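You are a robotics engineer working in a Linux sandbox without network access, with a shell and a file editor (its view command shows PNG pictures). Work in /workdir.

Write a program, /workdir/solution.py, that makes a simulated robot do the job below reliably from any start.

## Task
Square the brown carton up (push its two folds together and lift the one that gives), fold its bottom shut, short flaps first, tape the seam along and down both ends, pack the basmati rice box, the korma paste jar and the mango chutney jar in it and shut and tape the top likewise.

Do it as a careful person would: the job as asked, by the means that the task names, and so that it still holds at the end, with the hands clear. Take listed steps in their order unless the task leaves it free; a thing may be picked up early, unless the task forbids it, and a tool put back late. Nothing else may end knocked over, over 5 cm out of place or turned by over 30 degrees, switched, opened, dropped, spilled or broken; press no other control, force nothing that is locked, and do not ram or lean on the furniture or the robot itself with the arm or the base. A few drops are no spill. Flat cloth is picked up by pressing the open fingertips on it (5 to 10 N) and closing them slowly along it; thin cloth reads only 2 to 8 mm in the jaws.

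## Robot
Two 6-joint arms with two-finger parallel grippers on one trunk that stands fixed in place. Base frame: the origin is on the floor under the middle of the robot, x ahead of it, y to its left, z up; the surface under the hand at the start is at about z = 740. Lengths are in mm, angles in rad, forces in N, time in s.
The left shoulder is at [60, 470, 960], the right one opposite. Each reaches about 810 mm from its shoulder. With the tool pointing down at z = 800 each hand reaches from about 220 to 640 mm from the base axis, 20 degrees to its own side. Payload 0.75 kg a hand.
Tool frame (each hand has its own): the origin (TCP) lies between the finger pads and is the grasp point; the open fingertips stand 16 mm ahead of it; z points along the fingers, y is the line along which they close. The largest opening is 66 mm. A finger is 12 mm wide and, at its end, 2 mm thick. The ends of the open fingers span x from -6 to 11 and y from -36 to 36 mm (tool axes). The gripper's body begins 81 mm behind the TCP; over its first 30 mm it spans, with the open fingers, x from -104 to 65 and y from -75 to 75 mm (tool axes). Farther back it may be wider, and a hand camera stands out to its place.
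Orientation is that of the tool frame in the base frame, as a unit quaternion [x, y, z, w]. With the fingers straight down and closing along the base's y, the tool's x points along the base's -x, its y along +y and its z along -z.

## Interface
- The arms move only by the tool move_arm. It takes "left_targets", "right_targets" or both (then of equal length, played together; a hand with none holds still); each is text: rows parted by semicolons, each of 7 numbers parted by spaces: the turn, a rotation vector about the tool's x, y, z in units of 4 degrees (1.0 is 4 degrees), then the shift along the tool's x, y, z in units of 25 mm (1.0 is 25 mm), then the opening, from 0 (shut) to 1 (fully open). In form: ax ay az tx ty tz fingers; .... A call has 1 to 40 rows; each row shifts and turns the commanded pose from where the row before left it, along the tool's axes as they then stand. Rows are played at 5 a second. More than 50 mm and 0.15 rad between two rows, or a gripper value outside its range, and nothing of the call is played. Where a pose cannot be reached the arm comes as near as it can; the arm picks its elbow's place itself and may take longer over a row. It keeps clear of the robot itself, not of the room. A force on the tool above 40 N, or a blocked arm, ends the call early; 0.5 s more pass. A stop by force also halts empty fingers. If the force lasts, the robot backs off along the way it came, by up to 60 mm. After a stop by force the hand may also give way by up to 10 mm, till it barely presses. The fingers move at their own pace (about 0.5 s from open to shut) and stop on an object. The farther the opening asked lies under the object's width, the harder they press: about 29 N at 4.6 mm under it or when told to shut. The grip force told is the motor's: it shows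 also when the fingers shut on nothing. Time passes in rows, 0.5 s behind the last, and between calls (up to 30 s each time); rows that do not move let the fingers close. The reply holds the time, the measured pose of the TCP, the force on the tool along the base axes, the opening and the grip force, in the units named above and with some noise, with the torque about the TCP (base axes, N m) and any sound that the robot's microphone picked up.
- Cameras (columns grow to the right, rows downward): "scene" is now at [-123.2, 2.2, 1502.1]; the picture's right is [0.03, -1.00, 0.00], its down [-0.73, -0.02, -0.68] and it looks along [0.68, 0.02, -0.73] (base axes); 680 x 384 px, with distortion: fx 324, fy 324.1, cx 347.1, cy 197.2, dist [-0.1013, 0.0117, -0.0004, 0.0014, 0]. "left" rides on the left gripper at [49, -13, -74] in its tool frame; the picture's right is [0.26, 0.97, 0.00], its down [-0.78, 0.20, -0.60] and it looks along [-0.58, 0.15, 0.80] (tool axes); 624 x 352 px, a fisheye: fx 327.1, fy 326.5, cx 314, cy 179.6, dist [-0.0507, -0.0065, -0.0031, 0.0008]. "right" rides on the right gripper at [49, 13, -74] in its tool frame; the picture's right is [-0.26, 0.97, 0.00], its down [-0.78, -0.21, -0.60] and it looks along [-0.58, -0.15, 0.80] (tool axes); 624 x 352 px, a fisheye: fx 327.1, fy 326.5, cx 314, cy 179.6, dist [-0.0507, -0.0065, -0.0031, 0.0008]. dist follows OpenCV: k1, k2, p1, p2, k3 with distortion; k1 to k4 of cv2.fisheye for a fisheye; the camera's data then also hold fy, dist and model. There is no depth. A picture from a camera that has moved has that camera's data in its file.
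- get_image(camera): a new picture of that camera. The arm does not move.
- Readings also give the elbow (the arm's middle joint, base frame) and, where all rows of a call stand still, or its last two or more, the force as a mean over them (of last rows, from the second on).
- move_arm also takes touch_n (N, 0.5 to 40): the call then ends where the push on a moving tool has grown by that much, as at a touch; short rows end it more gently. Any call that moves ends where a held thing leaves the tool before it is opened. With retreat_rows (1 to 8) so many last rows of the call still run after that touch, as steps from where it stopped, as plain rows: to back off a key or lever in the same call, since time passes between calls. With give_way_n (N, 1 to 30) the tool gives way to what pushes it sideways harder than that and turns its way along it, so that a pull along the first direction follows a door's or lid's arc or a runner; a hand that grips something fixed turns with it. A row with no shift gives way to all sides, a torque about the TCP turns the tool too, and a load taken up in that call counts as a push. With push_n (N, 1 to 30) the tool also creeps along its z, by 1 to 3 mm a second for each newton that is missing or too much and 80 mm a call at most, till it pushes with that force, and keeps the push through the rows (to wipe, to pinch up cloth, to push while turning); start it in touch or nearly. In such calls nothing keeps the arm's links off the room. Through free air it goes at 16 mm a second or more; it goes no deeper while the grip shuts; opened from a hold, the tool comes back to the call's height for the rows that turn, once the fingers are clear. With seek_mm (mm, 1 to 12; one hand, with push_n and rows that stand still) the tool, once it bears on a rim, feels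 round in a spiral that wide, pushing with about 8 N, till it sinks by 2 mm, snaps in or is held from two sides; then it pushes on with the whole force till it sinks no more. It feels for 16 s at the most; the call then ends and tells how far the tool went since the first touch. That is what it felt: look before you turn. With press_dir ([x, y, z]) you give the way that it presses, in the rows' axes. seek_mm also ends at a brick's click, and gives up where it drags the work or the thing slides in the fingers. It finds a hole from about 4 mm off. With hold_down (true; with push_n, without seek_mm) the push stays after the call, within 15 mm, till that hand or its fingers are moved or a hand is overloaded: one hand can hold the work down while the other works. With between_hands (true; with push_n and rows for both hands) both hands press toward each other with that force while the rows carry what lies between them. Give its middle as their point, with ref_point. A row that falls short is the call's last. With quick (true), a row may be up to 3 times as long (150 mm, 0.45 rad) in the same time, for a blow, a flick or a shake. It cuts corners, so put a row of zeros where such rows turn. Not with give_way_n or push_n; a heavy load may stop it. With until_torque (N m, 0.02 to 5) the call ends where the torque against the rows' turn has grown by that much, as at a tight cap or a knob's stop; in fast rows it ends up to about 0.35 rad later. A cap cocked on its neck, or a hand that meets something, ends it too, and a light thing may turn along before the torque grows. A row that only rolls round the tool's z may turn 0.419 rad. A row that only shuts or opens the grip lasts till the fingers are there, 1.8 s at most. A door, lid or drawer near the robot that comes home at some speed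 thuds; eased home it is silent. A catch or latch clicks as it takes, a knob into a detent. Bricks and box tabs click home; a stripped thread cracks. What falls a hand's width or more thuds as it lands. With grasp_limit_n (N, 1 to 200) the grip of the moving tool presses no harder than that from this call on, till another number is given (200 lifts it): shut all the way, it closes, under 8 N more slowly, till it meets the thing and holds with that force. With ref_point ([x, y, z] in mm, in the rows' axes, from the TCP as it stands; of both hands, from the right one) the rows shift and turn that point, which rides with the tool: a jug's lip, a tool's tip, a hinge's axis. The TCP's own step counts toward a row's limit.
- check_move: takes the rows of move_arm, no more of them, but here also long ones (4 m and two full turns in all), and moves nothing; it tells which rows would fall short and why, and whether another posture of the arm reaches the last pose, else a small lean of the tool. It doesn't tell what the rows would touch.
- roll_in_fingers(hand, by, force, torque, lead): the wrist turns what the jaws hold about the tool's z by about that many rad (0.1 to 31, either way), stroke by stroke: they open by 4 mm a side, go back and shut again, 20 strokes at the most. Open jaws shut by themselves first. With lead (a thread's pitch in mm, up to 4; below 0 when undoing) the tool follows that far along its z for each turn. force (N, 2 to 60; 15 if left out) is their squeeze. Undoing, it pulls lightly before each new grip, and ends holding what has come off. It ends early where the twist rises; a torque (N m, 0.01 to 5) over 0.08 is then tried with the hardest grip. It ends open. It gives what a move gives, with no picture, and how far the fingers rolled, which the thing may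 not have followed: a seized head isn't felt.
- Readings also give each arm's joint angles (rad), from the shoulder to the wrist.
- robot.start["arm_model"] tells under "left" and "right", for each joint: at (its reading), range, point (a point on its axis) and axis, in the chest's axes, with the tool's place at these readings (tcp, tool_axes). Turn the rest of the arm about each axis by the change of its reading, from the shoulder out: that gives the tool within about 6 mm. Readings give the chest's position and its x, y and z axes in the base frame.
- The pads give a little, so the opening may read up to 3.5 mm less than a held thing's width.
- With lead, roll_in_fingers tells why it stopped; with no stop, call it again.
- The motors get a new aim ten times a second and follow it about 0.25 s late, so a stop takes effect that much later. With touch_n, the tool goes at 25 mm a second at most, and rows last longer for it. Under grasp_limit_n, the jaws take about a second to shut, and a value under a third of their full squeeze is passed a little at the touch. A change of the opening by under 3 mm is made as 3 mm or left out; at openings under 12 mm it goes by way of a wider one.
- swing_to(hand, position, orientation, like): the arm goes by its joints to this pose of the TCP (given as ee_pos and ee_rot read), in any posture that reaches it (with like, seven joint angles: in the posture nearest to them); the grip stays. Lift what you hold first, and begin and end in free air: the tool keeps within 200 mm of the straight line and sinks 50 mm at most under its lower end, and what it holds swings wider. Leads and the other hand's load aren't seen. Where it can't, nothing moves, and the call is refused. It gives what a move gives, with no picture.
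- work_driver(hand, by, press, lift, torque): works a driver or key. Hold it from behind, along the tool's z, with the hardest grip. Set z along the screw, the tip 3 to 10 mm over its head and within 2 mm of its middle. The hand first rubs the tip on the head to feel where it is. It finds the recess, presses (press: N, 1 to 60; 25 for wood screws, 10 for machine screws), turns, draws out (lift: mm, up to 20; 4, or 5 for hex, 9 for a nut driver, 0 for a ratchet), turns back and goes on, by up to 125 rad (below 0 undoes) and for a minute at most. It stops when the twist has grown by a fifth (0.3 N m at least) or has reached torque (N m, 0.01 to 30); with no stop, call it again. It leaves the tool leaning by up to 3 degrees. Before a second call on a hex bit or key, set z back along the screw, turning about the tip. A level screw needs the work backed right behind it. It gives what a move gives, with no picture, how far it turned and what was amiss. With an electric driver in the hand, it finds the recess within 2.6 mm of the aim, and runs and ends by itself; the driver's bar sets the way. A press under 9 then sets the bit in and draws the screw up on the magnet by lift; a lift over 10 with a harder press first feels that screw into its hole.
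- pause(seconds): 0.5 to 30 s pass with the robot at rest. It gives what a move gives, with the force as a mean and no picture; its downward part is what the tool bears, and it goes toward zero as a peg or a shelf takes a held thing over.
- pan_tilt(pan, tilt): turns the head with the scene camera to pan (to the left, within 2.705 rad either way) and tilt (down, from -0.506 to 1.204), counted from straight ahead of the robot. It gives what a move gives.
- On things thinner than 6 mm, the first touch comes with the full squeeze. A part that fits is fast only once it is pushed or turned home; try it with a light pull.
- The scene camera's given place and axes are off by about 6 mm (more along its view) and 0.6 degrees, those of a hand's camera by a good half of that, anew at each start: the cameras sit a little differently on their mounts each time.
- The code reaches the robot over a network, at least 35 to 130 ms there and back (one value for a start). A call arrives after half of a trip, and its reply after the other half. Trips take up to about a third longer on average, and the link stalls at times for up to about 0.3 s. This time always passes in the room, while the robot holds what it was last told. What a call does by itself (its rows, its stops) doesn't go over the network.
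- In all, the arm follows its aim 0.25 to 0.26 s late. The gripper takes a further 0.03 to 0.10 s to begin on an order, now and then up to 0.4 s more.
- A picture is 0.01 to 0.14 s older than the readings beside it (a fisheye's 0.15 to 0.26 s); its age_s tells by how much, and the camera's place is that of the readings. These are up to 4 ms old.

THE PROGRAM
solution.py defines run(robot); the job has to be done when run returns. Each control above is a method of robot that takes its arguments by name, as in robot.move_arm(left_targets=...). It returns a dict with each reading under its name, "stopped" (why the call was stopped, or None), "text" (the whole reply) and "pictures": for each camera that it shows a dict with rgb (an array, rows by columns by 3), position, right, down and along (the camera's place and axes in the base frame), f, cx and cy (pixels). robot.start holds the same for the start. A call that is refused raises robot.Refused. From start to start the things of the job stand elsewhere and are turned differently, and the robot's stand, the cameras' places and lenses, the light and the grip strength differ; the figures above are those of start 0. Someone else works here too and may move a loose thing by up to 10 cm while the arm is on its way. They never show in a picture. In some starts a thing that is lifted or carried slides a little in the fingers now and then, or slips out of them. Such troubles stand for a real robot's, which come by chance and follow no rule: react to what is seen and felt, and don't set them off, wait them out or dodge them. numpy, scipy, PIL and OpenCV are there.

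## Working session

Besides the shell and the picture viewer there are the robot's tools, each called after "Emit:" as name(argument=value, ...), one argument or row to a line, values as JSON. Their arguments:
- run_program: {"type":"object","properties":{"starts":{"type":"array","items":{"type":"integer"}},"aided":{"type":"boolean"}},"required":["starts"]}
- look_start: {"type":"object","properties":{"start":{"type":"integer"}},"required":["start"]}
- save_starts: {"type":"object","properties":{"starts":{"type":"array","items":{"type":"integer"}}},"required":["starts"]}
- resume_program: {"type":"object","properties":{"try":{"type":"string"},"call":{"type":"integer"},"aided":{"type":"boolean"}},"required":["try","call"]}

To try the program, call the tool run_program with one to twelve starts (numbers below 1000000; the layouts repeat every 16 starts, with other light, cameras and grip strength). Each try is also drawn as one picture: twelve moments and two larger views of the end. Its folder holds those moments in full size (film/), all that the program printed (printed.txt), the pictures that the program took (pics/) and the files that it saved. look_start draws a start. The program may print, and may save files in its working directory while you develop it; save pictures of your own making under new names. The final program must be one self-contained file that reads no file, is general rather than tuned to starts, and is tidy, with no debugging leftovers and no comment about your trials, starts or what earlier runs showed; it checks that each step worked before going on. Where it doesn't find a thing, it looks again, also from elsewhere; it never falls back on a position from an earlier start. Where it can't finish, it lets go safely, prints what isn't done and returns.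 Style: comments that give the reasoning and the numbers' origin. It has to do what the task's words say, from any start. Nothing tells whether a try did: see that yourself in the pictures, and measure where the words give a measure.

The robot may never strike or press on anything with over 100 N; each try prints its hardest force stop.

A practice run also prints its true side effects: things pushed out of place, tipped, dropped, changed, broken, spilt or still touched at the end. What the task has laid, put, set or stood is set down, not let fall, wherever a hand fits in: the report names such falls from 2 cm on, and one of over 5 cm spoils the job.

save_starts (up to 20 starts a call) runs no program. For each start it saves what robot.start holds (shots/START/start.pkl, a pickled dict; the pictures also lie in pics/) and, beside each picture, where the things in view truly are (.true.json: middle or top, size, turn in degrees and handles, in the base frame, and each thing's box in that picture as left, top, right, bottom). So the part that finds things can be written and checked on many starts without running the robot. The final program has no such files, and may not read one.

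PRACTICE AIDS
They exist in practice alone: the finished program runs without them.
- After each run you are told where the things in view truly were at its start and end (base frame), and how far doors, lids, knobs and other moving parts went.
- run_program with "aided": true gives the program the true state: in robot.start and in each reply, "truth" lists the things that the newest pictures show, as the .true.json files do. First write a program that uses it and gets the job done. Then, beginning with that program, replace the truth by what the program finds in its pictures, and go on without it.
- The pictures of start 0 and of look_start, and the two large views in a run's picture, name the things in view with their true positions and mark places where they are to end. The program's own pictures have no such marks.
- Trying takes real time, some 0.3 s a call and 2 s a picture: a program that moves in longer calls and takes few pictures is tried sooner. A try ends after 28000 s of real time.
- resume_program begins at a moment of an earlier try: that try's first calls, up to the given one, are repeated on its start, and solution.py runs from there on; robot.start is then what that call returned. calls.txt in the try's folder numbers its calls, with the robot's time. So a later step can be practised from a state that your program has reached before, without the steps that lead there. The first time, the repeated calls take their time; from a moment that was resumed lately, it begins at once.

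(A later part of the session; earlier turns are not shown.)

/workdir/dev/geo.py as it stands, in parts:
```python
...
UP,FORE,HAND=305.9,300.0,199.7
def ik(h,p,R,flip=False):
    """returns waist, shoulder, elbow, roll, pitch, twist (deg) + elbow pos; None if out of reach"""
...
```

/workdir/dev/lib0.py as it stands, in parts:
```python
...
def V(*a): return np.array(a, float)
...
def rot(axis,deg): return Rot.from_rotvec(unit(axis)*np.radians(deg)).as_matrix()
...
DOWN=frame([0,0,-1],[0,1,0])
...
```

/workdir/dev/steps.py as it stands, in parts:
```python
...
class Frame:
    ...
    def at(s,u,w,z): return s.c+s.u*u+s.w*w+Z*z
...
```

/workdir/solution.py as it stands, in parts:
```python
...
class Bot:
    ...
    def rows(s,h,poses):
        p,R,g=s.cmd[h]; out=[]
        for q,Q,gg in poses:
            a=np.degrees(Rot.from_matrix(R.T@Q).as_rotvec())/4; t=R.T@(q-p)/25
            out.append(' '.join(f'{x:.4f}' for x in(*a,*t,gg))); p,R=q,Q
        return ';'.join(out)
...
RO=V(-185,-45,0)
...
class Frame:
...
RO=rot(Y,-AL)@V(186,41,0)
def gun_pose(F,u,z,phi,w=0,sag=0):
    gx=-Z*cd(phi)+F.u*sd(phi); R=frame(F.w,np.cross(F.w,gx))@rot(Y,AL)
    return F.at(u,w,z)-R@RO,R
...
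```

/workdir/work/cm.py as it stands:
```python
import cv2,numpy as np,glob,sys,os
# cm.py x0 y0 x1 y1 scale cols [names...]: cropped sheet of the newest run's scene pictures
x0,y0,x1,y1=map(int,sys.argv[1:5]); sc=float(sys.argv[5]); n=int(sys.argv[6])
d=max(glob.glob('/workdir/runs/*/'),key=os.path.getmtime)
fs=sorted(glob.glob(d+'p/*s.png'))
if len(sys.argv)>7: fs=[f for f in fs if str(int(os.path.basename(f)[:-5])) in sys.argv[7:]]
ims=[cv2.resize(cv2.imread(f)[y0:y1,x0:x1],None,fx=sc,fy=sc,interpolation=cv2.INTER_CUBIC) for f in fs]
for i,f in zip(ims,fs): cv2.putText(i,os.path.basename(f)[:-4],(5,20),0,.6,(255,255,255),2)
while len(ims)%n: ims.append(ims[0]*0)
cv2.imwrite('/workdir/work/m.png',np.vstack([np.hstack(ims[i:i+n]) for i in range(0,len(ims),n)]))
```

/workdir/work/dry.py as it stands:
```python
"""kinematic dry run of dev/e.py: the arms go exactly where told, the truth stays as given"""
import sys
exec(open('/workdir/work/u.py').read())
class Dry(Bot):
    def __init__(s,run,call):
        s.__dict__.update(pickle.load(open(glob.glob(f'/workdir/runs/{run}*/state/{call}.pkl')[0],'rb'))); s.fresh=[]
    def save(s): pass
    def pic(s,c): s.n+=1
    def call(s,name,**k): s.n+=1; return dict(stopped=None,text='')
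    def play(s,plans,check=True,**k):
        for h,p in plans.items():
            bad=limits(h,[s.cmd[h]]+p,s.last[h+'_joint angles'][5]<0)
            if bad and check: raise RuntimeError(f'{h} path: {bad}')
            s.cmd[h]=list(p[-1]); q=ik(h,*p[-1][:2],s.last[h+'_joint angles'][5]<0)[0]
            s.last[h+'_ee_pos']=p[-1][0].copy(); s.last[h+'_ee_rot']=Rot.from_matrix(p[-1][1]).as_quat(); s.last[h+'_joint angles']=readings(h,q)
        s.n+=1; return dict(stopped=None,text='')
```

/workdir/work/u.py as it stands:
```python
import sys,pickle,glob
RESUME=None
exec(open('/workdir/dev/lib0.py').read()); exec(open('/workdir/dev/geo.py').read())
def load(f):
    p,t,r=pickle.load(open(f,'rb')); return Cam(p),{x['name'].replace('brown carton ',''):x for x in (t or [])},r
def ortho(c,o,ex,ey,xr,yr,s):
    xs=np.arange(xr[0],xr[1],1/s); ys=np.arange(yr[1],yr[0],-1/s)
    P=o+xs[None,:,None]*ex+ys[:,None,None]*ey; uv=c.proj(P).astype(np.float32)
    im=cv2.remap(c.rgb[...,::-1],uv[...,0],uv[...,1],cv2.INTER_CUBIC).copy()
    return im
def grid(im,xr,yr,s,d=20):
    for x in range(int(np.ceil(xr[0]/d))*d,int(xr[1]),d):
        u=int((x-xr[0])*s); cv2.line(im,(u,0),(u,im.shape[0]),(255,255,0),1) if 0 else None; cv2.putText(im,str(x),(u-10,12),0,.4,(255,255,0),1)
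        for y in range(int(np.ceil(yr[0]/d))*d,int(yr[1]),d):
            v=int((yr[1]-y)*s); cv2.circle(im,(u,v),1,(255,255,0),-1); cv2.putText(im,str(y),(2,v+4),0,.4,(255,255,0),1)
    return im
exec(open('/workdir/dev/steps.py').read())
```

Emit:
resume_program(
  try="072_start10",
  call=215,
  aided=true,
)

```text
start 10: the program ran to its end; ended at 382 s after 52 calls; force stops 0; side effects: none; picture: runs/074_start10/film.png
truly, at the start (base frame, mm): brown carton middle [445.0, -55.0, 742.0], turned -90.0 degrees; basmati rice box middle [572.0, 280.0, 773.0], turned 40.0 degrees; brown carton inside top [400.0, -55.0, 818.0], turned -90.0 degrees; korma paste jar middle [610.0, 165.0, 773.0], turned 123.0 degrees; mango chutney jar middle [447.0, 241.0, 773.0], turned -113.0 degrees; brown carton left bottom flap middle [360.0, -20.0, 748.0], turned to 0.0 degrees (shut 90.0, open 0.0); brown carton front bottom flap middle [356.0, -55.0, 742.0], turned to 0.0 degrees (shut 90.0, open 0.0); lid middle [447.0, 241.0, 802.0], turned -113.0 degrees; brown carton left wall middle [445.0, -20.0, 748.0], turned to 2.0 degrees (shut 90.0, open 0.0); brown carton back bottom flap middle [356.0, -205.0, 751.0], turned to 0.0 degrees (shut 90.0, open 0.0); brown carton back wall middle [445.0, -205.0, 751.0], turned to 178.0 degrees (shut 90.0, open 0.0); brown carton left top flap middle [530.0, -20.0, 748.0], turned to 0.0 degrees (shut 90.0, open 0.0); brown carton front top flap middle [534.0, -55.0, 742.0], turned to 0.0 degrees (shut 90.0, open 0.0); gold star middle [445.0, 395.0, 777.0], turned -90.0 degrees; brown carton back top flap middle [534.0, -205.0, 751.0], turned to 0.0 degrees (shut 90.0, open 0.0); wooden bead middle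 [380.0, 456.0, 752.0], turned 90.0 degrees
truly, at the end (base frame, mm): brown carton middle [447.0, 35.0, 795.0], turned -49.0 degrees; basmati rice box middle [572.0, 280.0, 773.0], turned 40.0 degrees; brown carton inside top [390.0, -15.0, 749.0], turned -49.0 degrees; korma paste jar middle [610.0, 165.0, 773.0], turned 123.0 degrees; mango chutney jar middle [447.0, 241.0, 773.0], turned -113.0 degrees; brown carton front top flap middle [455.0, 41.0, 883.0], turned to -18.0 degrees (shut 90.0, open 0.0); brown carton back top flap middle [313.0, -84.0, 872.0], turned to -39.4 degrees (shut 90.0, open 0.0); brown carton left top flap middle [299.0, 87.0, 869.0], turned to -43.0 degrees (shut 90.0, open 0.0); brown carton right top flap middle [479.0, -122.0, 868.0], turned to -43.5 degrees (shut 90.0, open 0.0); brown carton back wall middle [333.0, -68.0, 792.0], turned to 91.3 degrees (shut 90.0, open 0.0); brown carton left wall middle [317.0, 68.0, 794.0], turned to 88.7 degrees (shut 90.0, open 0.0); brown carton right wall middle [463.0, -102.0, 794.0], turned to 88.7 degrees (shut 90.0, open 0.0); brown carton front bottom flap middle [419.0, 11.0, 743.0], turned to 88.9 degrees (shut 90.0, open 0.0); brown carton left bottom flap middle [343.0, 41.0, 747.0], turned to 89.6 degrees (shut 90.0, open 0.0); brown carton back bottom flap middle [362.0, -42.0, 742.0], turned to 89.0 degrees (shut 90.0, open 0.0); brown carton right bottom flap middle [438.0, -72.0, 747.0], turned to 89.7 degrees (shut 90.0, open 0.0)
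truly, parts that move: brown carton left bottom flap turns from 90 (shut) to 0 (open) degrees: 0 at the start, 0 to 89.6 on the way, 89.6 at the end; brown carton front bottom flap turns from 90 (shut) to 0 (open) degrees: 0 at the start, 0 to 88.9 on the way, 88.9 at the end; brown carton left wall turns from 90 (shut) to 0 (open) degrees: 2 at the start, 2 to 88.7 on the way, 88.7 at the end; brown carton back bottom flap turns from 90 (shut) to 0 (open) degrees: 0 at the start, 0 to 89.1 on the way, 89 at the end; brown carton back wall turns from 90 (shut) to 0 (open) degrees: 178 at the start, 91.3 to 178 on the way, 91.3 at the end; brown carton left top flap turns from 90 (shut) to 0 (open) degrees: 0 at the start, -84.7 to 0 on the way, -43 at the end; brown carton front top flap turns from 90 (shut) to 0 (open) degrees: 0 at the start, -39 to 14.8 on the way, -18 at the end; brown carton back top flap turns from 90 (shut) to 0 (open) degrees: 0 at the start, -79.3 to 1.3 on the way, -39.4 at the end
```

```bash
cd /workdir; cat $(ls -dt runs/*/|head -1)log.txt | cut -c1-200 | sed 's/bbf=89//;s/fbf=89//;s/lbf=90//;s/rbf=90//;s/lw=89//;s/rw=89//' | tail -n +8; python3 work/cm.py 190 130 520 384 1.0 5
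```

```text
[230] t=344 (70, 895, 76) | r p[407  -4 917] e[15 -1 22] F[-11 -12   8] w2.5 ||  btf=1  ftf=15  ltf=-1   rtf=1 
      mid [385.5 -65.  796. ] up [  -6.    0. -100.] u [-87.  49.   0.] fresh
   upright c[384.5 -66. ] psi60.6  btf=1  ftf=2  ltf=-1   rtf=1 
233
      front top flap  {'centre': [421.0, 2.0, 881.0], 'handles': [[421.0, 2.0, 911.0]], 'axis': [0.87, -0.49, 0.0], 'pivot': [421.0, 2.0, 843.0], 'now': 1.6}
      left top flap  {'centre': [287.0, -9.0, 879.0], 'handles': [[287.0, -8.0, 909.0]], 'axis': [0.47, 0.88, -0.02], 'pivot': [287.0, -10.0, 841.0], 'now': -1.3}
      inside  {'top': [383.0, -66.0, 749.0], 'yaw': -29.0}
{'left': 180, 'right': 0}
[236] t=353 in | l p[298 -20 918] e[-6  0  5] F[ 0 -2  5] w0.0 | r p[ 482 -112  926] e[16  0 13] F[16 10 10] w0.0 ||  btf=1  ftf=2  ltf=-2   
[240] t=357 55 | l p[253  13 890] e[ 4  2 -3] F[  7 -13   3] w0.0 | r p[ 527 -133  904] e[ 6 10 11] F[1 4 3] w0.0 ||  btf=1  ftf=2  ltf=-54   rtf=-52 
      c[379.  -57.5] psi60.2
[242] t=358 75 | l p[245  18 876] e[5 3 0] F[  6 -14   1] w0.0 | r p[ 538 -142  878] e[8 6 2] F[12 10  1] w0.0 || btf=1  ftf=2  ltf=-72   rtf=-76 
      c[377. -57.] psi60.0
[244] t=359 85 | l p[244  20 870] e[6 4 4] F[ 5 -9  3] w0.0 | r p[ 540 -141  877] e[ 9  8 10] F[7 5 4] w0.0 || btf=1  ftf=2  ltf=-79   rtf=-78 
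      c[377.5 -57. ] psi59.9
[246] t=360 97 | l p[242  20 866] e[ 5  3 11] F[ 4 -3  6] w0.0 | r p[ 542 -142  868] e[10  8 13] F[-5 -1  5] w0.0 || btf=1  ftf=2  ltf=-85   rtf=-84 
      c[377.5 -56.5] psi60.4
   short c[375.  -58.5] psi60.2  btf=1  ftf=2  ltf=-43   rtf=-44 
{'left': 180, 'right': 180}
[253] t=370 in | l p[385 -15 922] e[-21 -10   6] F[-3 -1  4] w0.0 | r p[ 372 -122  934] e[ 28 -10  18] F[6 0 4] w0.0 ||  btf=1  ftf=2  ltf=-43   rtf=-44 
[257] t=374 55 | l p[408  29 894] e[-29 -20  -2] F[  8 -17   4] w0.0 | r p[ 328 -157  918] e[15  9 22] F[3 8 8] w0.0 ||  btf=-31  ftf=-35  ltf=-43   rtf=-44 
      c[365.  -60.5] psi56.1
[259] t=376 75 | l p[415  38 884] e[-26 -20   5] F[  4 -13   6] w0.0 | r p[ 327 -170  902] e[19  5 23] F[5 6 6] w0.0 ||  btf=-56  ftf=-36  ltf=-43   rtf=-44 
      c[373. -46.] psi49.3
[261] t=377 85 | l p[419  41 879] e[-24 -19   9] F[ 2 -9  9] w0.0 | r p[ 325 -173  894] e[18  5 25] F[3 4 9] w0.0 ||  btf=-66  ftf=-37  ltf=-43   rtf=-44 
      c[375.5 -39.5] psi46.1
[263] t=378 97 | l p[420  40 874] e[-24 -22  17] F[-2 -7 13] w0.0 | r p[ 323 -174  880] e[17  4 22] F[0 1 8] w0.0 ||  btf=-79  ftf=-39  ltf=-43   rtf=-44 
      c[377. -38.] psi45.7
   long c[390. -17.] psi40.7  btf=-39  ftf=-18  ltf=-43   rtf=-44 
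267
```

View /workdir/work/m.png

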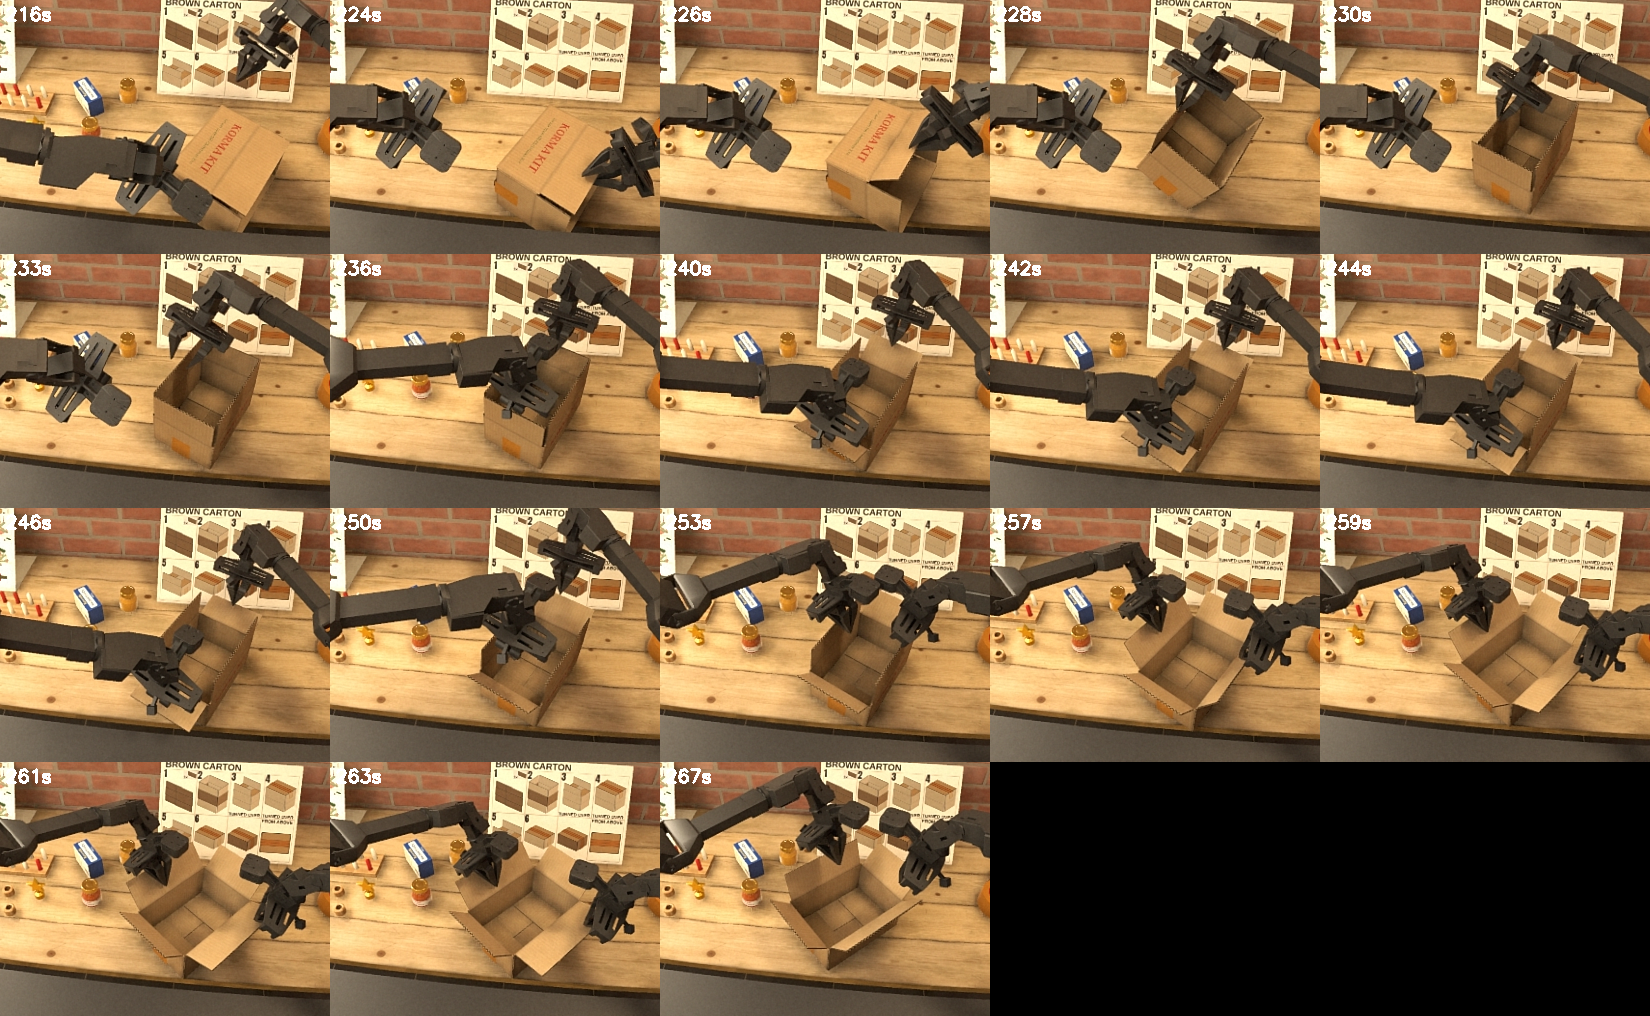

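```bash
cd /workdir; tail -22 runs/066_start10/solution.py | head -14; cat runs/066_start10/log.txt | cut -c1-200; cat > dev/e.py <<'E'
def run(robot):
    b=Bot(robot); RO[:]=b.mem['RO']; zt=845; print(b.cmd['right'][0],b.last['right_joint angles'])
    for c,psi in (((353,-72),58),((335,-20),58),((345,-45),58),((380,-70),58),((380,-50),58),((380,-60),48),((360,-40),48),((400,-50),40),((400,-20),40),((340,-40),70),((380,-30),70),((400,-10),58)):
        F=Frame(c,psi)
        P=[(*gun_pose(F,u,z,phi),0) for u,z,phi in ((100,1000,0),(112,zt+25,10),(140,zt+10,-25),(140,zt-8,-57),(125,zt-40,-57),(125,zt-70,-57),(190,zt-10,-45))]
        r=robot.check_move(right_targets=b.rows('right',P))
        print(c,psi,[l[:420] for l in r['text'].split('\n') if not l.startswith(('time','left_','right_','chest','head'))])
E
./mk dev/e.py 066 153
```

```text
    for k in (arc(150,46,4),arc(115,50,12),(65,30,15),(75,95,15)): go(k)
def run(robot):
    b=Bot(robot); zt=919; F=look(b); say=Roll(b,F).say
    def tr(): return (true_roller(b,F)-F.c)@np.column_stack([F.u,F.w,Z])
    for u in (65,112):
        r=roller(b,F); nudge(b,F,du=u-r[0],dw=-.7*(r[1]+5),push=-Z,step=6,N=3); say(u)
    nudge(b,F,dz=25,hold=1); nudge(b,F,du=15,dphi=-35); nudge(b,F,dphi=-32,hold=1); say('turned')
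    for k in range(2): e=V(140,0,913)-tr(); nudge(b,F,*e,hold=1); say('placed')
    print('placed',b.n)
    nudge(b,F,du=-12,push=-F.u,step=3,N=6,hold=3); say('wall')
    for k in range(4): nudge(b,F,dz=-15,push=-F.u,step=3,N=6); say(('d',k))
    print('down',b.n)
    nudge(b,F,du=30,hold=1); say('off')
    for k in range(4):
    c[349.  -74.5] psi54.7 bbf=89 fbf=89 ftf=2 lbf=90 ltf=-1 lw=89 rbf=90 rw=89
    >> heard: rip, rip
143 65 read [ 64.7  -2.8 929.9] [8. 8. 8.] 21.6      phi 7 roller u64 w3 z936 (C w5 H w6)  box [  1.9  -0.7 911. ] 55.0
    >> heard: rip
145 112 read [112.3  -4.6 929.2] [4. 5. 7.] 21.6      phi 7 roller u112 w3 z936 (C w3 H w3)  box [  1.9  -0.7 911. ] 55.0
149 turned read [130.  -10.8 939.7] [  4. -19.  -7.] 21.6      phi -58 roller u147 w5 z950 (C w0 H w-2)  box [  1.3  -1.6 911. ] 55.0
151 placed read [123.6 -14.9 897.7] [-4. 15. -3.] 21.6      phi -59 roller u143 w3 z908 (C w-2 H w-4)  box [  1.3  -1.6 911. ] 55.0
153 placed read [120.6 -17.4 898.2] [-5. 21. -4.] 21.6      phi -60 roller u139 w2 z909 (C w-3 H w-7)  box [  1.3  -1.6 911. ] 55.0
placed 153
    >> heard: rip
155 wall read [110.6 -19.1 895.6] [-8. 20. -5.] 21.6      phi -58 roller u129 w-1 z906 (C w-9 H w-14)  box [  0.5  -1.  911. ] 55.0
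    >> heard: rip
157 ('d', 0) read [108.1 -19.7 880.5] [-8. 20. -5.] 22.0      phi -57 roller u130 w-1 z888 (C w-10 H w-15)  box [ -0.3  -0.4 911. ] 55.0
159 ('d', 1) read [100.5 -20.3 867.6] [-8. 18. -6.] 22.0      phi -57 roller u123 w-2 z875 (C w-9 H w-15)  box [ -5.9   7.2 911. ] 59.0
    >> heard: rip
161 ('d', 2) read [ 97.3 -20.9 852.8] [-7. 16. -6.] 22.0      phi -55 roller u122 w-2 z858 (C w-11 H w-17)  box [ -7.8   9.8 911. ] 61.0
163 ('d', 3) read [ 96.4 -21.3 839.9] [-9. 14. -4.] 22.0      phi -55 roller u122 w-2 z845 (C w-12 H w-19)  box [ -7.8   9.8 911. ] 61.0
down 163
165 off read [ 99.6 -18.6 850.6] [  4. -14.  -4.] 22.0      phi -57 roller u123 w4 z856 (C w-5 H w-11)  box [ -7.8   9.8 911. ] 61.0
167 away read [121.3 -24.7 838.7] [ -1.   4. -10.] 22.0      phi -49 roller u144 w-1 z846 (C w-6 H w-10)  box [ -7.8   9.8 911. ] 61.0
169 away read [150.2 -25.  842.5] [ -2.   4. -11.] 22.0      phi -39 roller u171 w-4 z852 (C w-7 H w-9)  box [ -7.8   9.8 911. ] 61.0
171 away read [182.8 -24.3 851.7] [ -2.   3. -10.] 22.0      phi -29 roller u200 w-4 z863 (C w-5 H w-6)  box [ -7.8   9.8 911. ] 61.0
    >> heard: snap
173 away read [217.6 -25.  867.2] [ -1.   1. -11.] 22.0      phi -19 roller u233 w-4 z880 (C w-6 H w-7)  box [ -7.8   9.8 911. ] 61.0
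```

Emit:
resume_program(
  try="066_start10",
  call=153,
  aided=true,
)

```text
start 10: the program ran to its end; ended at 249 s after 12 calls; force stops 0; side effects: kit carton back bottom is still touched; kit gun is still touched; picture: runs/075_start10/film.png
truly, at the start (base frame, mm): brown carton middle [445.0, -55.0, 742.0], turned -90.0 degrees; basmati rice box middle [572.0, 280.0, 773.0], turned 40.0 degrees; brown carton inside top [400.0, -55.0, 818.0], turned -90.0 degrees; korma paste jar middle [610.0, 165.0, 773.0], turned 123.0 degrees; mango chutney jar middle [447.0, 241.0, 773.0], turned -113.0 degrees; brown carton left bottom flap middle [360.0, -20.0, 748.0], turned to 0.0 degrees (shut 90.0, open 0.0); brown carton front bottom flap middle [356.0, -55.0, 742.0], turned to 0.0 degrees (shut 90.0, open 0.0); lid middle [447.0, 241.0, 802.0], turned -113.0 degrees; brown carton left wall middle [445.0, -20.0, 748.0], turned to 2.0 degrees (shut 90.0, open 0.0); brown carton back bottom flap middle [356.0, -205.0, 751.0], turned to 0.0 degrees (shut 90.0, open 0.0); brown carton back wall middle [445.0, -205.0, 751.0], turned to 178.0 degrees (shut 90.0, open 0.0); brown carton left top flap middle [530.0, -20.0, 748.0], turned to 0.0 degrees (shut 90.0, open 0.0); brown carton front top flap middle [534.0, -55.0, 742.0], turned to 0.0 degrees (shut 90.0, open 0.0); gold star middle [445.0, 395.0, 777.0], turned -90.0 degrees; brown carton back top flap middle [534.0, -205.0, 751.0], turned to 0.0 degrees (shut 90.0, open 0.0); wooden bead middle [380.0, 456.0, 752.0], turned 90.0 degrees
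truly, at the end (base frame, mm): brown carton middle [302.0, -137.0, 866.0], turned -35.0 degrees; basmati rice box middle [572.0, 280.0, 773.0], turned 40.0 degrees; brown carton inside top [347.0, -75.0, 911.0], turned -35.0 degrees; korma paste jar middle [610.0, 165.0, 773.0], turned 123.0 degrees; mango chutney jar middle [447.0, 241.0, 773.0], turned -113.0 degrees; brown carton back bottom flap middle [372.0, -45.0, 918.0], turned to 89.1 degrees (shut 90.0, open 0.0); brown carton left bottom flap middle [288.0, -33.0, 913.0], turned to 89.6 degrees (shut 90.0, open 0.0); red tape gun middle [159.0, 56.0, 1026.0], turned -34.0 degrees; brown carton back wall middle [394.0, -14.0, 866.0], turned to 91.3 degrees (shut 90.0, open 0.0); brown carton front bottom flap middle [325.0, -106.0, 918.0], turned to 88.9 degrees (shut 90.0, open 0.0); brown carton left wall middle [257.0, -10.0, 866.0], turned to 88.7 degrees (shut 90.0, open 0.0); brown carton back top flap middle [394.0, -13.0, 778.0], turned to -0.7 degrees (shut 90.0, open 0.0); brown carton left top flap middle [257.0, -10.0, 782.0], turned to -1.4 degrees (shut 90.0, open 0.0); brown carton front top flap middle [304.0, -135.0, 778.0], turned to 3.0 degrees (shut 90.0, open 0.0); lid middle [447.0, 241.0, 802.0], turned -113.0 degrees; lid middle [610.0, 165.0, 802.0], turned 123.0 degrees
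truly, parts that move: brown carton left bottom flap turns from 90 (shut) to 0 (open) degrees: 0 at the start, 0 to 89.6 on the way, 89.6 at the end; brown carton front bottom flap turns from 90 (shut) to 0 (open) degrees: 0 at the start, 0 to 89 on the way, 88.9 at the end; brown carton left wall turns from 90 (shut) to 0 (open) degrees: 2 at the start, 2 to 88.7 on the way, 88.7 at the end; brown carton back bottom flap turns from 90 (shut) to 0 (open) degrees: 0 at the start, 0 to 89.1 on the way, 89.1 at the end; brown carton back wall turns from 90 (shut) to 0 (open) degrees: 178 at the start, 91.3 to 178 on the way, 91.3 at the end; brown carton left top flap turns from 90 (shut) to 0 (open) degrees: 0 at the start, -1.4 to 0 on the way, -1.4 at the end; brown carton front top flap turns from 90 (shut) to 0 (open) degrees: 0 at the start, 0 to 3 on the way, 3 at the end; brown carton back top flap turns from 90 (shut) to 0 (open) degrees: 0 at the start, -0.7 to 0 on the way, -0.7 at the end
```

```bash
cd /workdir; cat $(ls -dt runs/*/|head -1)log.txt | cut -c1-520
```

```text
[ 127.2   75.5 1044. ] [1.799, 0.632, 0.0, 1.127, -1.159, 1.489, 0.576]
(353, -72) 58 ['every row is in reach']
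(335, -20) 58 ['every row is in reach']
(345, -45) 58 ['every row is in reach']
(380, -70) 58 ['every row is in reach']
(380, -50) 58 ['every row is in reach']
(380, -60) 48 ['right hand would fall short: row 7 (row 7: joint 2 at its end (1 is at the shoulder); short by 16.0 mm and 0.035 rad; no clear posture reaches the last pose from here; it does with the tool turned by [0.14, -0.122, 0.192] rad about the base axes)']
(360, -40) 48 ['right hand would fall short: row 4, 7 (row 4: joint 2 at its end (1 is at the shoulder); short by 27.0 mm and 0.122 rad; no clear posture reaches the last pose from here; it does with the tool turned by [0.227, 0.14, 0.454] rad about the base axes)']
(400, -50) 40 ['right hand would fall short: row 4, 5, 6, 7 (row 4: the arm is stretched; short by 86.0 mm and 0.384 rad; no clear posture reaches the last pose from here)']
(400, -20) 40 ['right hand would fall short: row 3, 4, 5, 6, 7 (row 3: the arm is stretched; short by 10.0 mm and 0.035 rad; no clear posture reaches the last pose from here)']
(340, -40) 70 ['every row is in reach']
(380, -30) 70 ['every row is in reach']
(400, -10) 58 ['every row is in reach']
```

```bash
cd /workdir; python3 - <<'E'
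exec(open('/workdir/work/dry.py').read())
b=Dry('066',153); RO[:]=b.mem['RO']; print(rot(Y,45)@RO)
S={'left':V(60,470,960),'right':V(60,-470,960)}
def L(h,p,R): 
    q=ik(h,p,R); return '%d/%s'%(np.linalg.norm(p-HAND*R[:,2]-S[h]),'%d,%d'%(q[0][1],q[0][4]) if q else '-')
for c,psi in (((353,-72),58),((335,-20),58),((345,-30),62),((350,-20),66),((345,-35),70),((360,-20),75),((350,-20),90)):
    F=Frame(c,psi); print(c,psi)
    for zt in (919,845):
        print('   ',[L('right',*gun_pose(F,u,zt+z,phi)) for u,z,phi in ((-185,-20,25),(-110,14,25),(-104,15,10),(112,35,10),(130,25,-25),(125,-15,-57),(105,-75,-57),(210,-50,-20))], (lambda p,R:(p,p-HAND*R[:,2]))(*gun_pose(F,105,zt-75,-57)))
    print('    left pack',[L('left',F.at(u,w,800),DOWN) for u,w in ((60,0),(0,35),(0,-35))],'poke',[L(h,F.at(u,w,z),DOWN) for h,u,w,z in (('right',-171,0,862),('right',-64,0,930),('right',-110,0,975),('left',64,0,930),('left',110,0,975),('left',0,136,862),('left',0,20,935))])
E
```

```text
[201.9  26.1  -4. ]
(353, -72) 58
    ['580/37,80', '548/23,73', '521/12,62', '483/0,50', '515/10,66', '529/33,80', '501/34,75', '504/16,61'] (array([134.5,  69.3, 975.8]), array([ -40.7,   12.3, 1052.7]))
    ['553/37,70', '515/24,64', '482/12,50', '436/0,36', '475/11,56', '512/38,77', '493/41,72', '473/20,52'] (array([134.5,  69.3, 901.8]), array([-40.7,  12.3, 978.7]))
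    left pack ['566/54,72', '600/67,86', '635/-'] poke ['544/42,74', '530/31,79', '557/33,89', '586/47,92', '565/35,91', '570/48,80', '631/-']
(335, -20) 58
    ['575/35,74', '549/24,69', '529/14,59', '510/6,51', '558/22,72', '581/47,85', '555/45,79', '552/28,67'] (array([116.5, 121.3, 975.8]), array([ -58.7,   64.3, 1052.7]))
    ['548/36,65', '516/24,59', '490/14,47', '466/6,37', '521/21,61', '567/50,81', '547/51,76', '524/30,57'] (array([116.5, 121.3, 901.8]), array([-58.7,  64.3, 978.7]))
    left pack ['511/42,61', '547/49,68', '580/58,77'] poke ['562/46,78', '557/38,84', '578/39,94', '534/32,80', '515/22,82', '520/37,70', '579/44,90']
(345, -30) 62
    ['603/-', '572/31,75', '545/18,64', '505/5,51', '533/15,65', '544/36,79', '517/37,73', '522/21,60'] (array([117.2,  95.7, 975.8]), array([ -53.7,   26.6, 1052.7]))
    ['578/44,73', '540/30,65', '507/18,52', '461/5,38', '494/15,55', '528/41,75', '509/44,71', '492/23,51'] (array([117.2,  95.7, 901.8]), array([-53.7,  26.6, 978.7]))
    left pack ['527/45,64', '559/52,71', '596/64,83'] poke ['574/50,81', '559/38,84', '585/42,96', '549/36,82', '531/26,84', '525/38,71', '591/49,94']
(350, -20) 66
    ['632/-', '598/42,84', '567/25,69', '513/7,53', '525/13,62', '526/32,74', '500/34,69', '510/18,56'] (array([114. ,  89.5, 975.8]), array([ -51.6,    8.7, 1052.7]))
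    ['608/-', '568/38,71', '530/24,56', '469/7,40', '485/13,51', '509/37,71', '491/41,67', '479/21,47'] (array([114. ,  89.5, 901.8]), array([-51.6,   8.7, 978.7]))
    left pack ['523/44,63', '551/50,69', '591/62,81'] poke ['595/58,88', '574/43,88', '602/51,104', '545/35,82', '529/25,84', '513/35,68', '584/46,92']
(345, -35) 70
    ['645/-', '607/-', '570/26,72', '501/4,54', '497/6,57', '487/24,71', '460/27,66', '477/10,52'] (array([101.9,  57.8, 975.8]), array([ -57.6,  -34.4, 1052.7]))
    ['621/-', '577/41,76', '534/25,60', '457/4,41', '455/7,47', '469/30,68', '451/34,64', '444/14,43'] (array([101.9,  57.8, 901.8]), array([-57.6, -34.4, 978.7]))
    left pack ['537/47,66', '559/52,71', '604/-'] poke ['592/56,87', '564/40,85', '595/47,100', '559/38,84', '545/29,87', '512/35,68', '593/50,95']
(360, -20) 75
    ['689/-', '647/-', '605/-', '519/8,58', '490/4,52', '463/19,65', '437/23,60', '463/7,46'] (array([109.8,  51.2, 975.8]), array([ -41.2,  -54.5, 1052.7]))
    ['667/-', '620/-', '571/35,68', '475/8,46', '447/5,41', '444/26,62', '428/31,59', '430/11,36'] (array([109.8,  51.2, 901.8]), array([-41.2, -54.5, 978.7]))
    left pack ['534/46,65', '552/50,69', '600/67,86'] poke ['625/-', '589/48,93', '623/-', '556/37,84', '544/29,86', '501/33,67', '587/47,93']
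(350, -20) 90
    ['754/-', '704/-', '649/-', '523/10,69', '439/-8,42', '364/1,53', '338/7,49', '394/-7,34'] (array([ 89.9, -16. , 975.8]), array([ -28.6, -157.2, 1052.7]))
    ['734/-', '678/-', '618/-', '480/9,57', '391/-6,29', '340/10,52', '325/18,52', '354/-2,22'] (array([ 89.9, -16. , 901.8]), array([ -28.6, -157.2,  978.7]))
    left pack ['542/48,67', '541/48,67', '601/67,86'] poke ['652/-', '597/52,96', '639/-', '565/40,86', '564/35,90', '468/27,62', '579/44,90']
```

```bash
cd /workdir; cat work/lay.py | head -30; python3 - <<'E'
import json,glob,numpy as np
for n in range(16):
    T={}
    for f in glob.glob(f'/workdir/shots/{n}/pics/*.true.json'):
        d=json.load(open(f))
        for t in (d if isinstance(d,list) else d['things']): T[t['name']]=t
    o=f'{n:2d} '
    c=T['brown carton']; o+=f"C({c['centre'][0]:.0f},{c['centre'][1]:.0f},{c['yaw']+90:.0f}) "
    for k in ('basmati rice box','korma paste jar','mango chutney jar'):
        t=T.get(k)
        if not t: o+=k[0]+'? '; continue
        x,y=t['centre'][:2]; r=np.hypot(x-60,y-470); az=np.degrees(np.arctan2(y-470,x-60))
        o+=f"{k[0]}({x:.0f},{y:.0f}) r{r:.0f}"+(f" a{(t['yaw']-az+90)%180-90:.0f}" if k[0]=='b' else '')+'  '
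    g=T.get('red tape gun'); o+= f"G({g['centre'][0]:.0f},{g['centre'][1]:.0f},{g['yaw']:.0f})" if g else ''
    print(o,[(k[:8],int(t['centre'][0]),int(t['centre'][1])) for k,t in T.items() if 'centre' in t and not any(s in k for s in ('brown','rice','jar','lid','gun'))])
print(T['basmati rice box'])
E
```

```text
import json,glob,numpy as np,cv2
S=0.42; tiles=[]
for n in range(16):
    T=[]
    for f in glob.glob(f'shots/{n}/pics/*.true.json'):
        d=json.load(open(f)); T+= d if isinstance(d,list) else d.get('things',d.get('truth',[]))
    im=np.full((270,480,3),255,np.uint8); P=lambda x,y:(int((520-y)*S),int((830-x)*S))
    cv2.line(im,P(230,520),P(230,-620),(0,0,0),1); cv2.circle(im,P(370,-30),3,(0,0,255),-1)
    for h in(470,-470): cv2.circle(im,P(60,h),int(600*S),(220,220,220),1)
    seen=set(); out=[]
    for t in T:
        if 'size' not in t or 'centre' not in t or len(t['size'])<3: continue
        k=(t['name'],tuple(t['centre']))
        if k in seen: continue
        seen.add(k); c=np.array(t['centre'][:2]); a=np.radians(t['yaw']); e=np.array([np.cos(a),np.sin(a)]); f=np.array([-e[1],e[0]]); sx,sy=t['size'][0]/2,t['size'][1]/2
        nm=t['name']; col=(160,160,160)
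        if nm=='brown carton': c=c+e*75; sx=185; sy=127; col=(0,100,200)
        if 'rice' in nm: col=(255,0,0)
        if 'jar' in nm: col=(0,160,0)
        if 'gun' in nm: col=(0,0,255)
        if 'carton leaflet' in nm: col=(200,0,200)
        if 'jar' in nm: cv2.circle(im,P(*c),int(27*S),col,2)
        else: cv2.polylines(im,[np.array([P(*(c+i*sx*e+j*sy*f)) for i,j in((1,1),(1,-1),(-1,-1),(-1,1))])],True,col,1+(col!=(160,160,160)))
        if col!=(160,160,160) or 'star' in nm: out.append(f"{nm.split()[0][:3]+nm.split()[-1][:1]} {t['centre'][0]:.0f},{t['centre'][1]:.0f}"+('' if 'jar' in nm or 'star' in nm else f"/{t['yaw']:.0f}"))
    print(n,' | '.join(sorted(out)))
    cv2.putText(im,str(n),(4,16),0,.6,(0,0,0),2); cv2.rectangle(im,(0,0),(479,269),(0,0,0),1); tiles.append(im)
cv2.imwrite('work/m.png',np.vstack([np.hstack(tiles[i:i+4]) for i in range(0,16,4)]))Traceback (most recent call last):
  File "<stdin>", line 8, in <module>
KeyError: 'brown carton'
```

```bash
cd /workdir; python3 work/lay.py; python3 - <<'E'
import json,glob,numpy as np
for n in range(16):
    T={}
    for f in glob.glob(f'/workdir/shots/{n}/pics/*.true.json'):
        d=json.load(open(f))
        for t in (d if isinstance(d,list) else d['things']): T[t['name']]=t
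    o=f'{n:2d} '
    for k in ('basmati rice box','korma paste jar','mango chutney jar'):
        t=T.get(k)
        if not t: o+=k[0]+'? '; continue
        x,y=t['centre'][:2]; r=np.hypot(x-60,y-470); az=np.degrees(np.arctan2(y-470,x-60))
        o+=f"{k[0]} r{r:.0f}"+(f" a{(t['yaw']-az+90)%180-90:.0f}" if k[0]=='b' else '')+'  '
    print(o,end=' || ' if n%2==0 else '\n')
E
```

```text
0 basb 599,146/169 | gols 445,295 | korj 384,104 | manj 480,38
1 basb 548,122/-7 | broc 393,-140/-100 | carl 647,-166/-87 | korj 419,52 | manj 389,158
2 basb 400,42/103 | broc 401,-248/-102 | gols 395,245 | korj 312,194 | manj 545,93
3 basb 561,149/129 | broc 445,-55/-90 | gols 445,395 | korj 395,218 | manj 500,273
4 basb 576,154/-12 | carl 682,-180/-90 | korj 304,58 | manj 403,205 | redg 406,-518/11
5 basb 664,201/-175 | korj 383,107 | manj 548,132
6 basb 490,-28/-100 | carl 732,-280/-90 | gols 445,245 | korj 604,99 | manj 493,167
7 basb 560,41/42 | broc 395,-205/-90 | carl 682,-280/-90 | korj 353,42 | manj 447,156
8 basb 599,126/9 | gols 445,295 | korj 477,81 | manj 314,87
9 basb 588,188/-128 | gols 445,395 | korj 471,200 | manj 387,139
10 basb 572,280/40 | broc 445,-55/-90 | gols 445,395 | korj 610,165 | manj 447,241
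11 basb 507,96/36 | broc 362,-162/-69 | carl 717,-220/-94 | korj 386,29 | manj 531,242
12 basb 308,101/82 | broc 445,-205/-90 | carl 732,-280/-90 | korj 505,160 | manj 455,0
13 basb 524,259/-13 | broc 445,-55/-90 | gols 445,395 | korj 334,209 | manj 411,149
14 basb 484,146/132 | korj 313,103 | manj 619,138
15 basb 556,176/-138 | broc 437,-145/-89 | gols 445,245 | korj 387,24 | manj 299,35
 0 b r629 a20  k r489  m r603   ||  1 b r599 a28  k r551  m r453  
 2 b r547 a-25  k r374  m r614   ||  3 b r595 a-18  k r419  m r482  
 4 b r605 a19  k r479  m r433   ||  5 b r661 a29  k r486  m r594  
 6 b r658 a-51  k r658  m r528   ||  7 b r659 a83  k r519  m r498  
 8 b r639 a42  k r570  m r460   ||  9 b r599 a80  k r492  m r465  
10 b r546 a60  k r629  m r450   || 11 b r583 a76  k r548  m r523  
12 b r445 a-42  k r542  m r614   || 13 b r510 a11  k r378  m r476  
14 b r534 a-11  k r446  m r650   || 15 b r577 a73  k r553  m r496  
```

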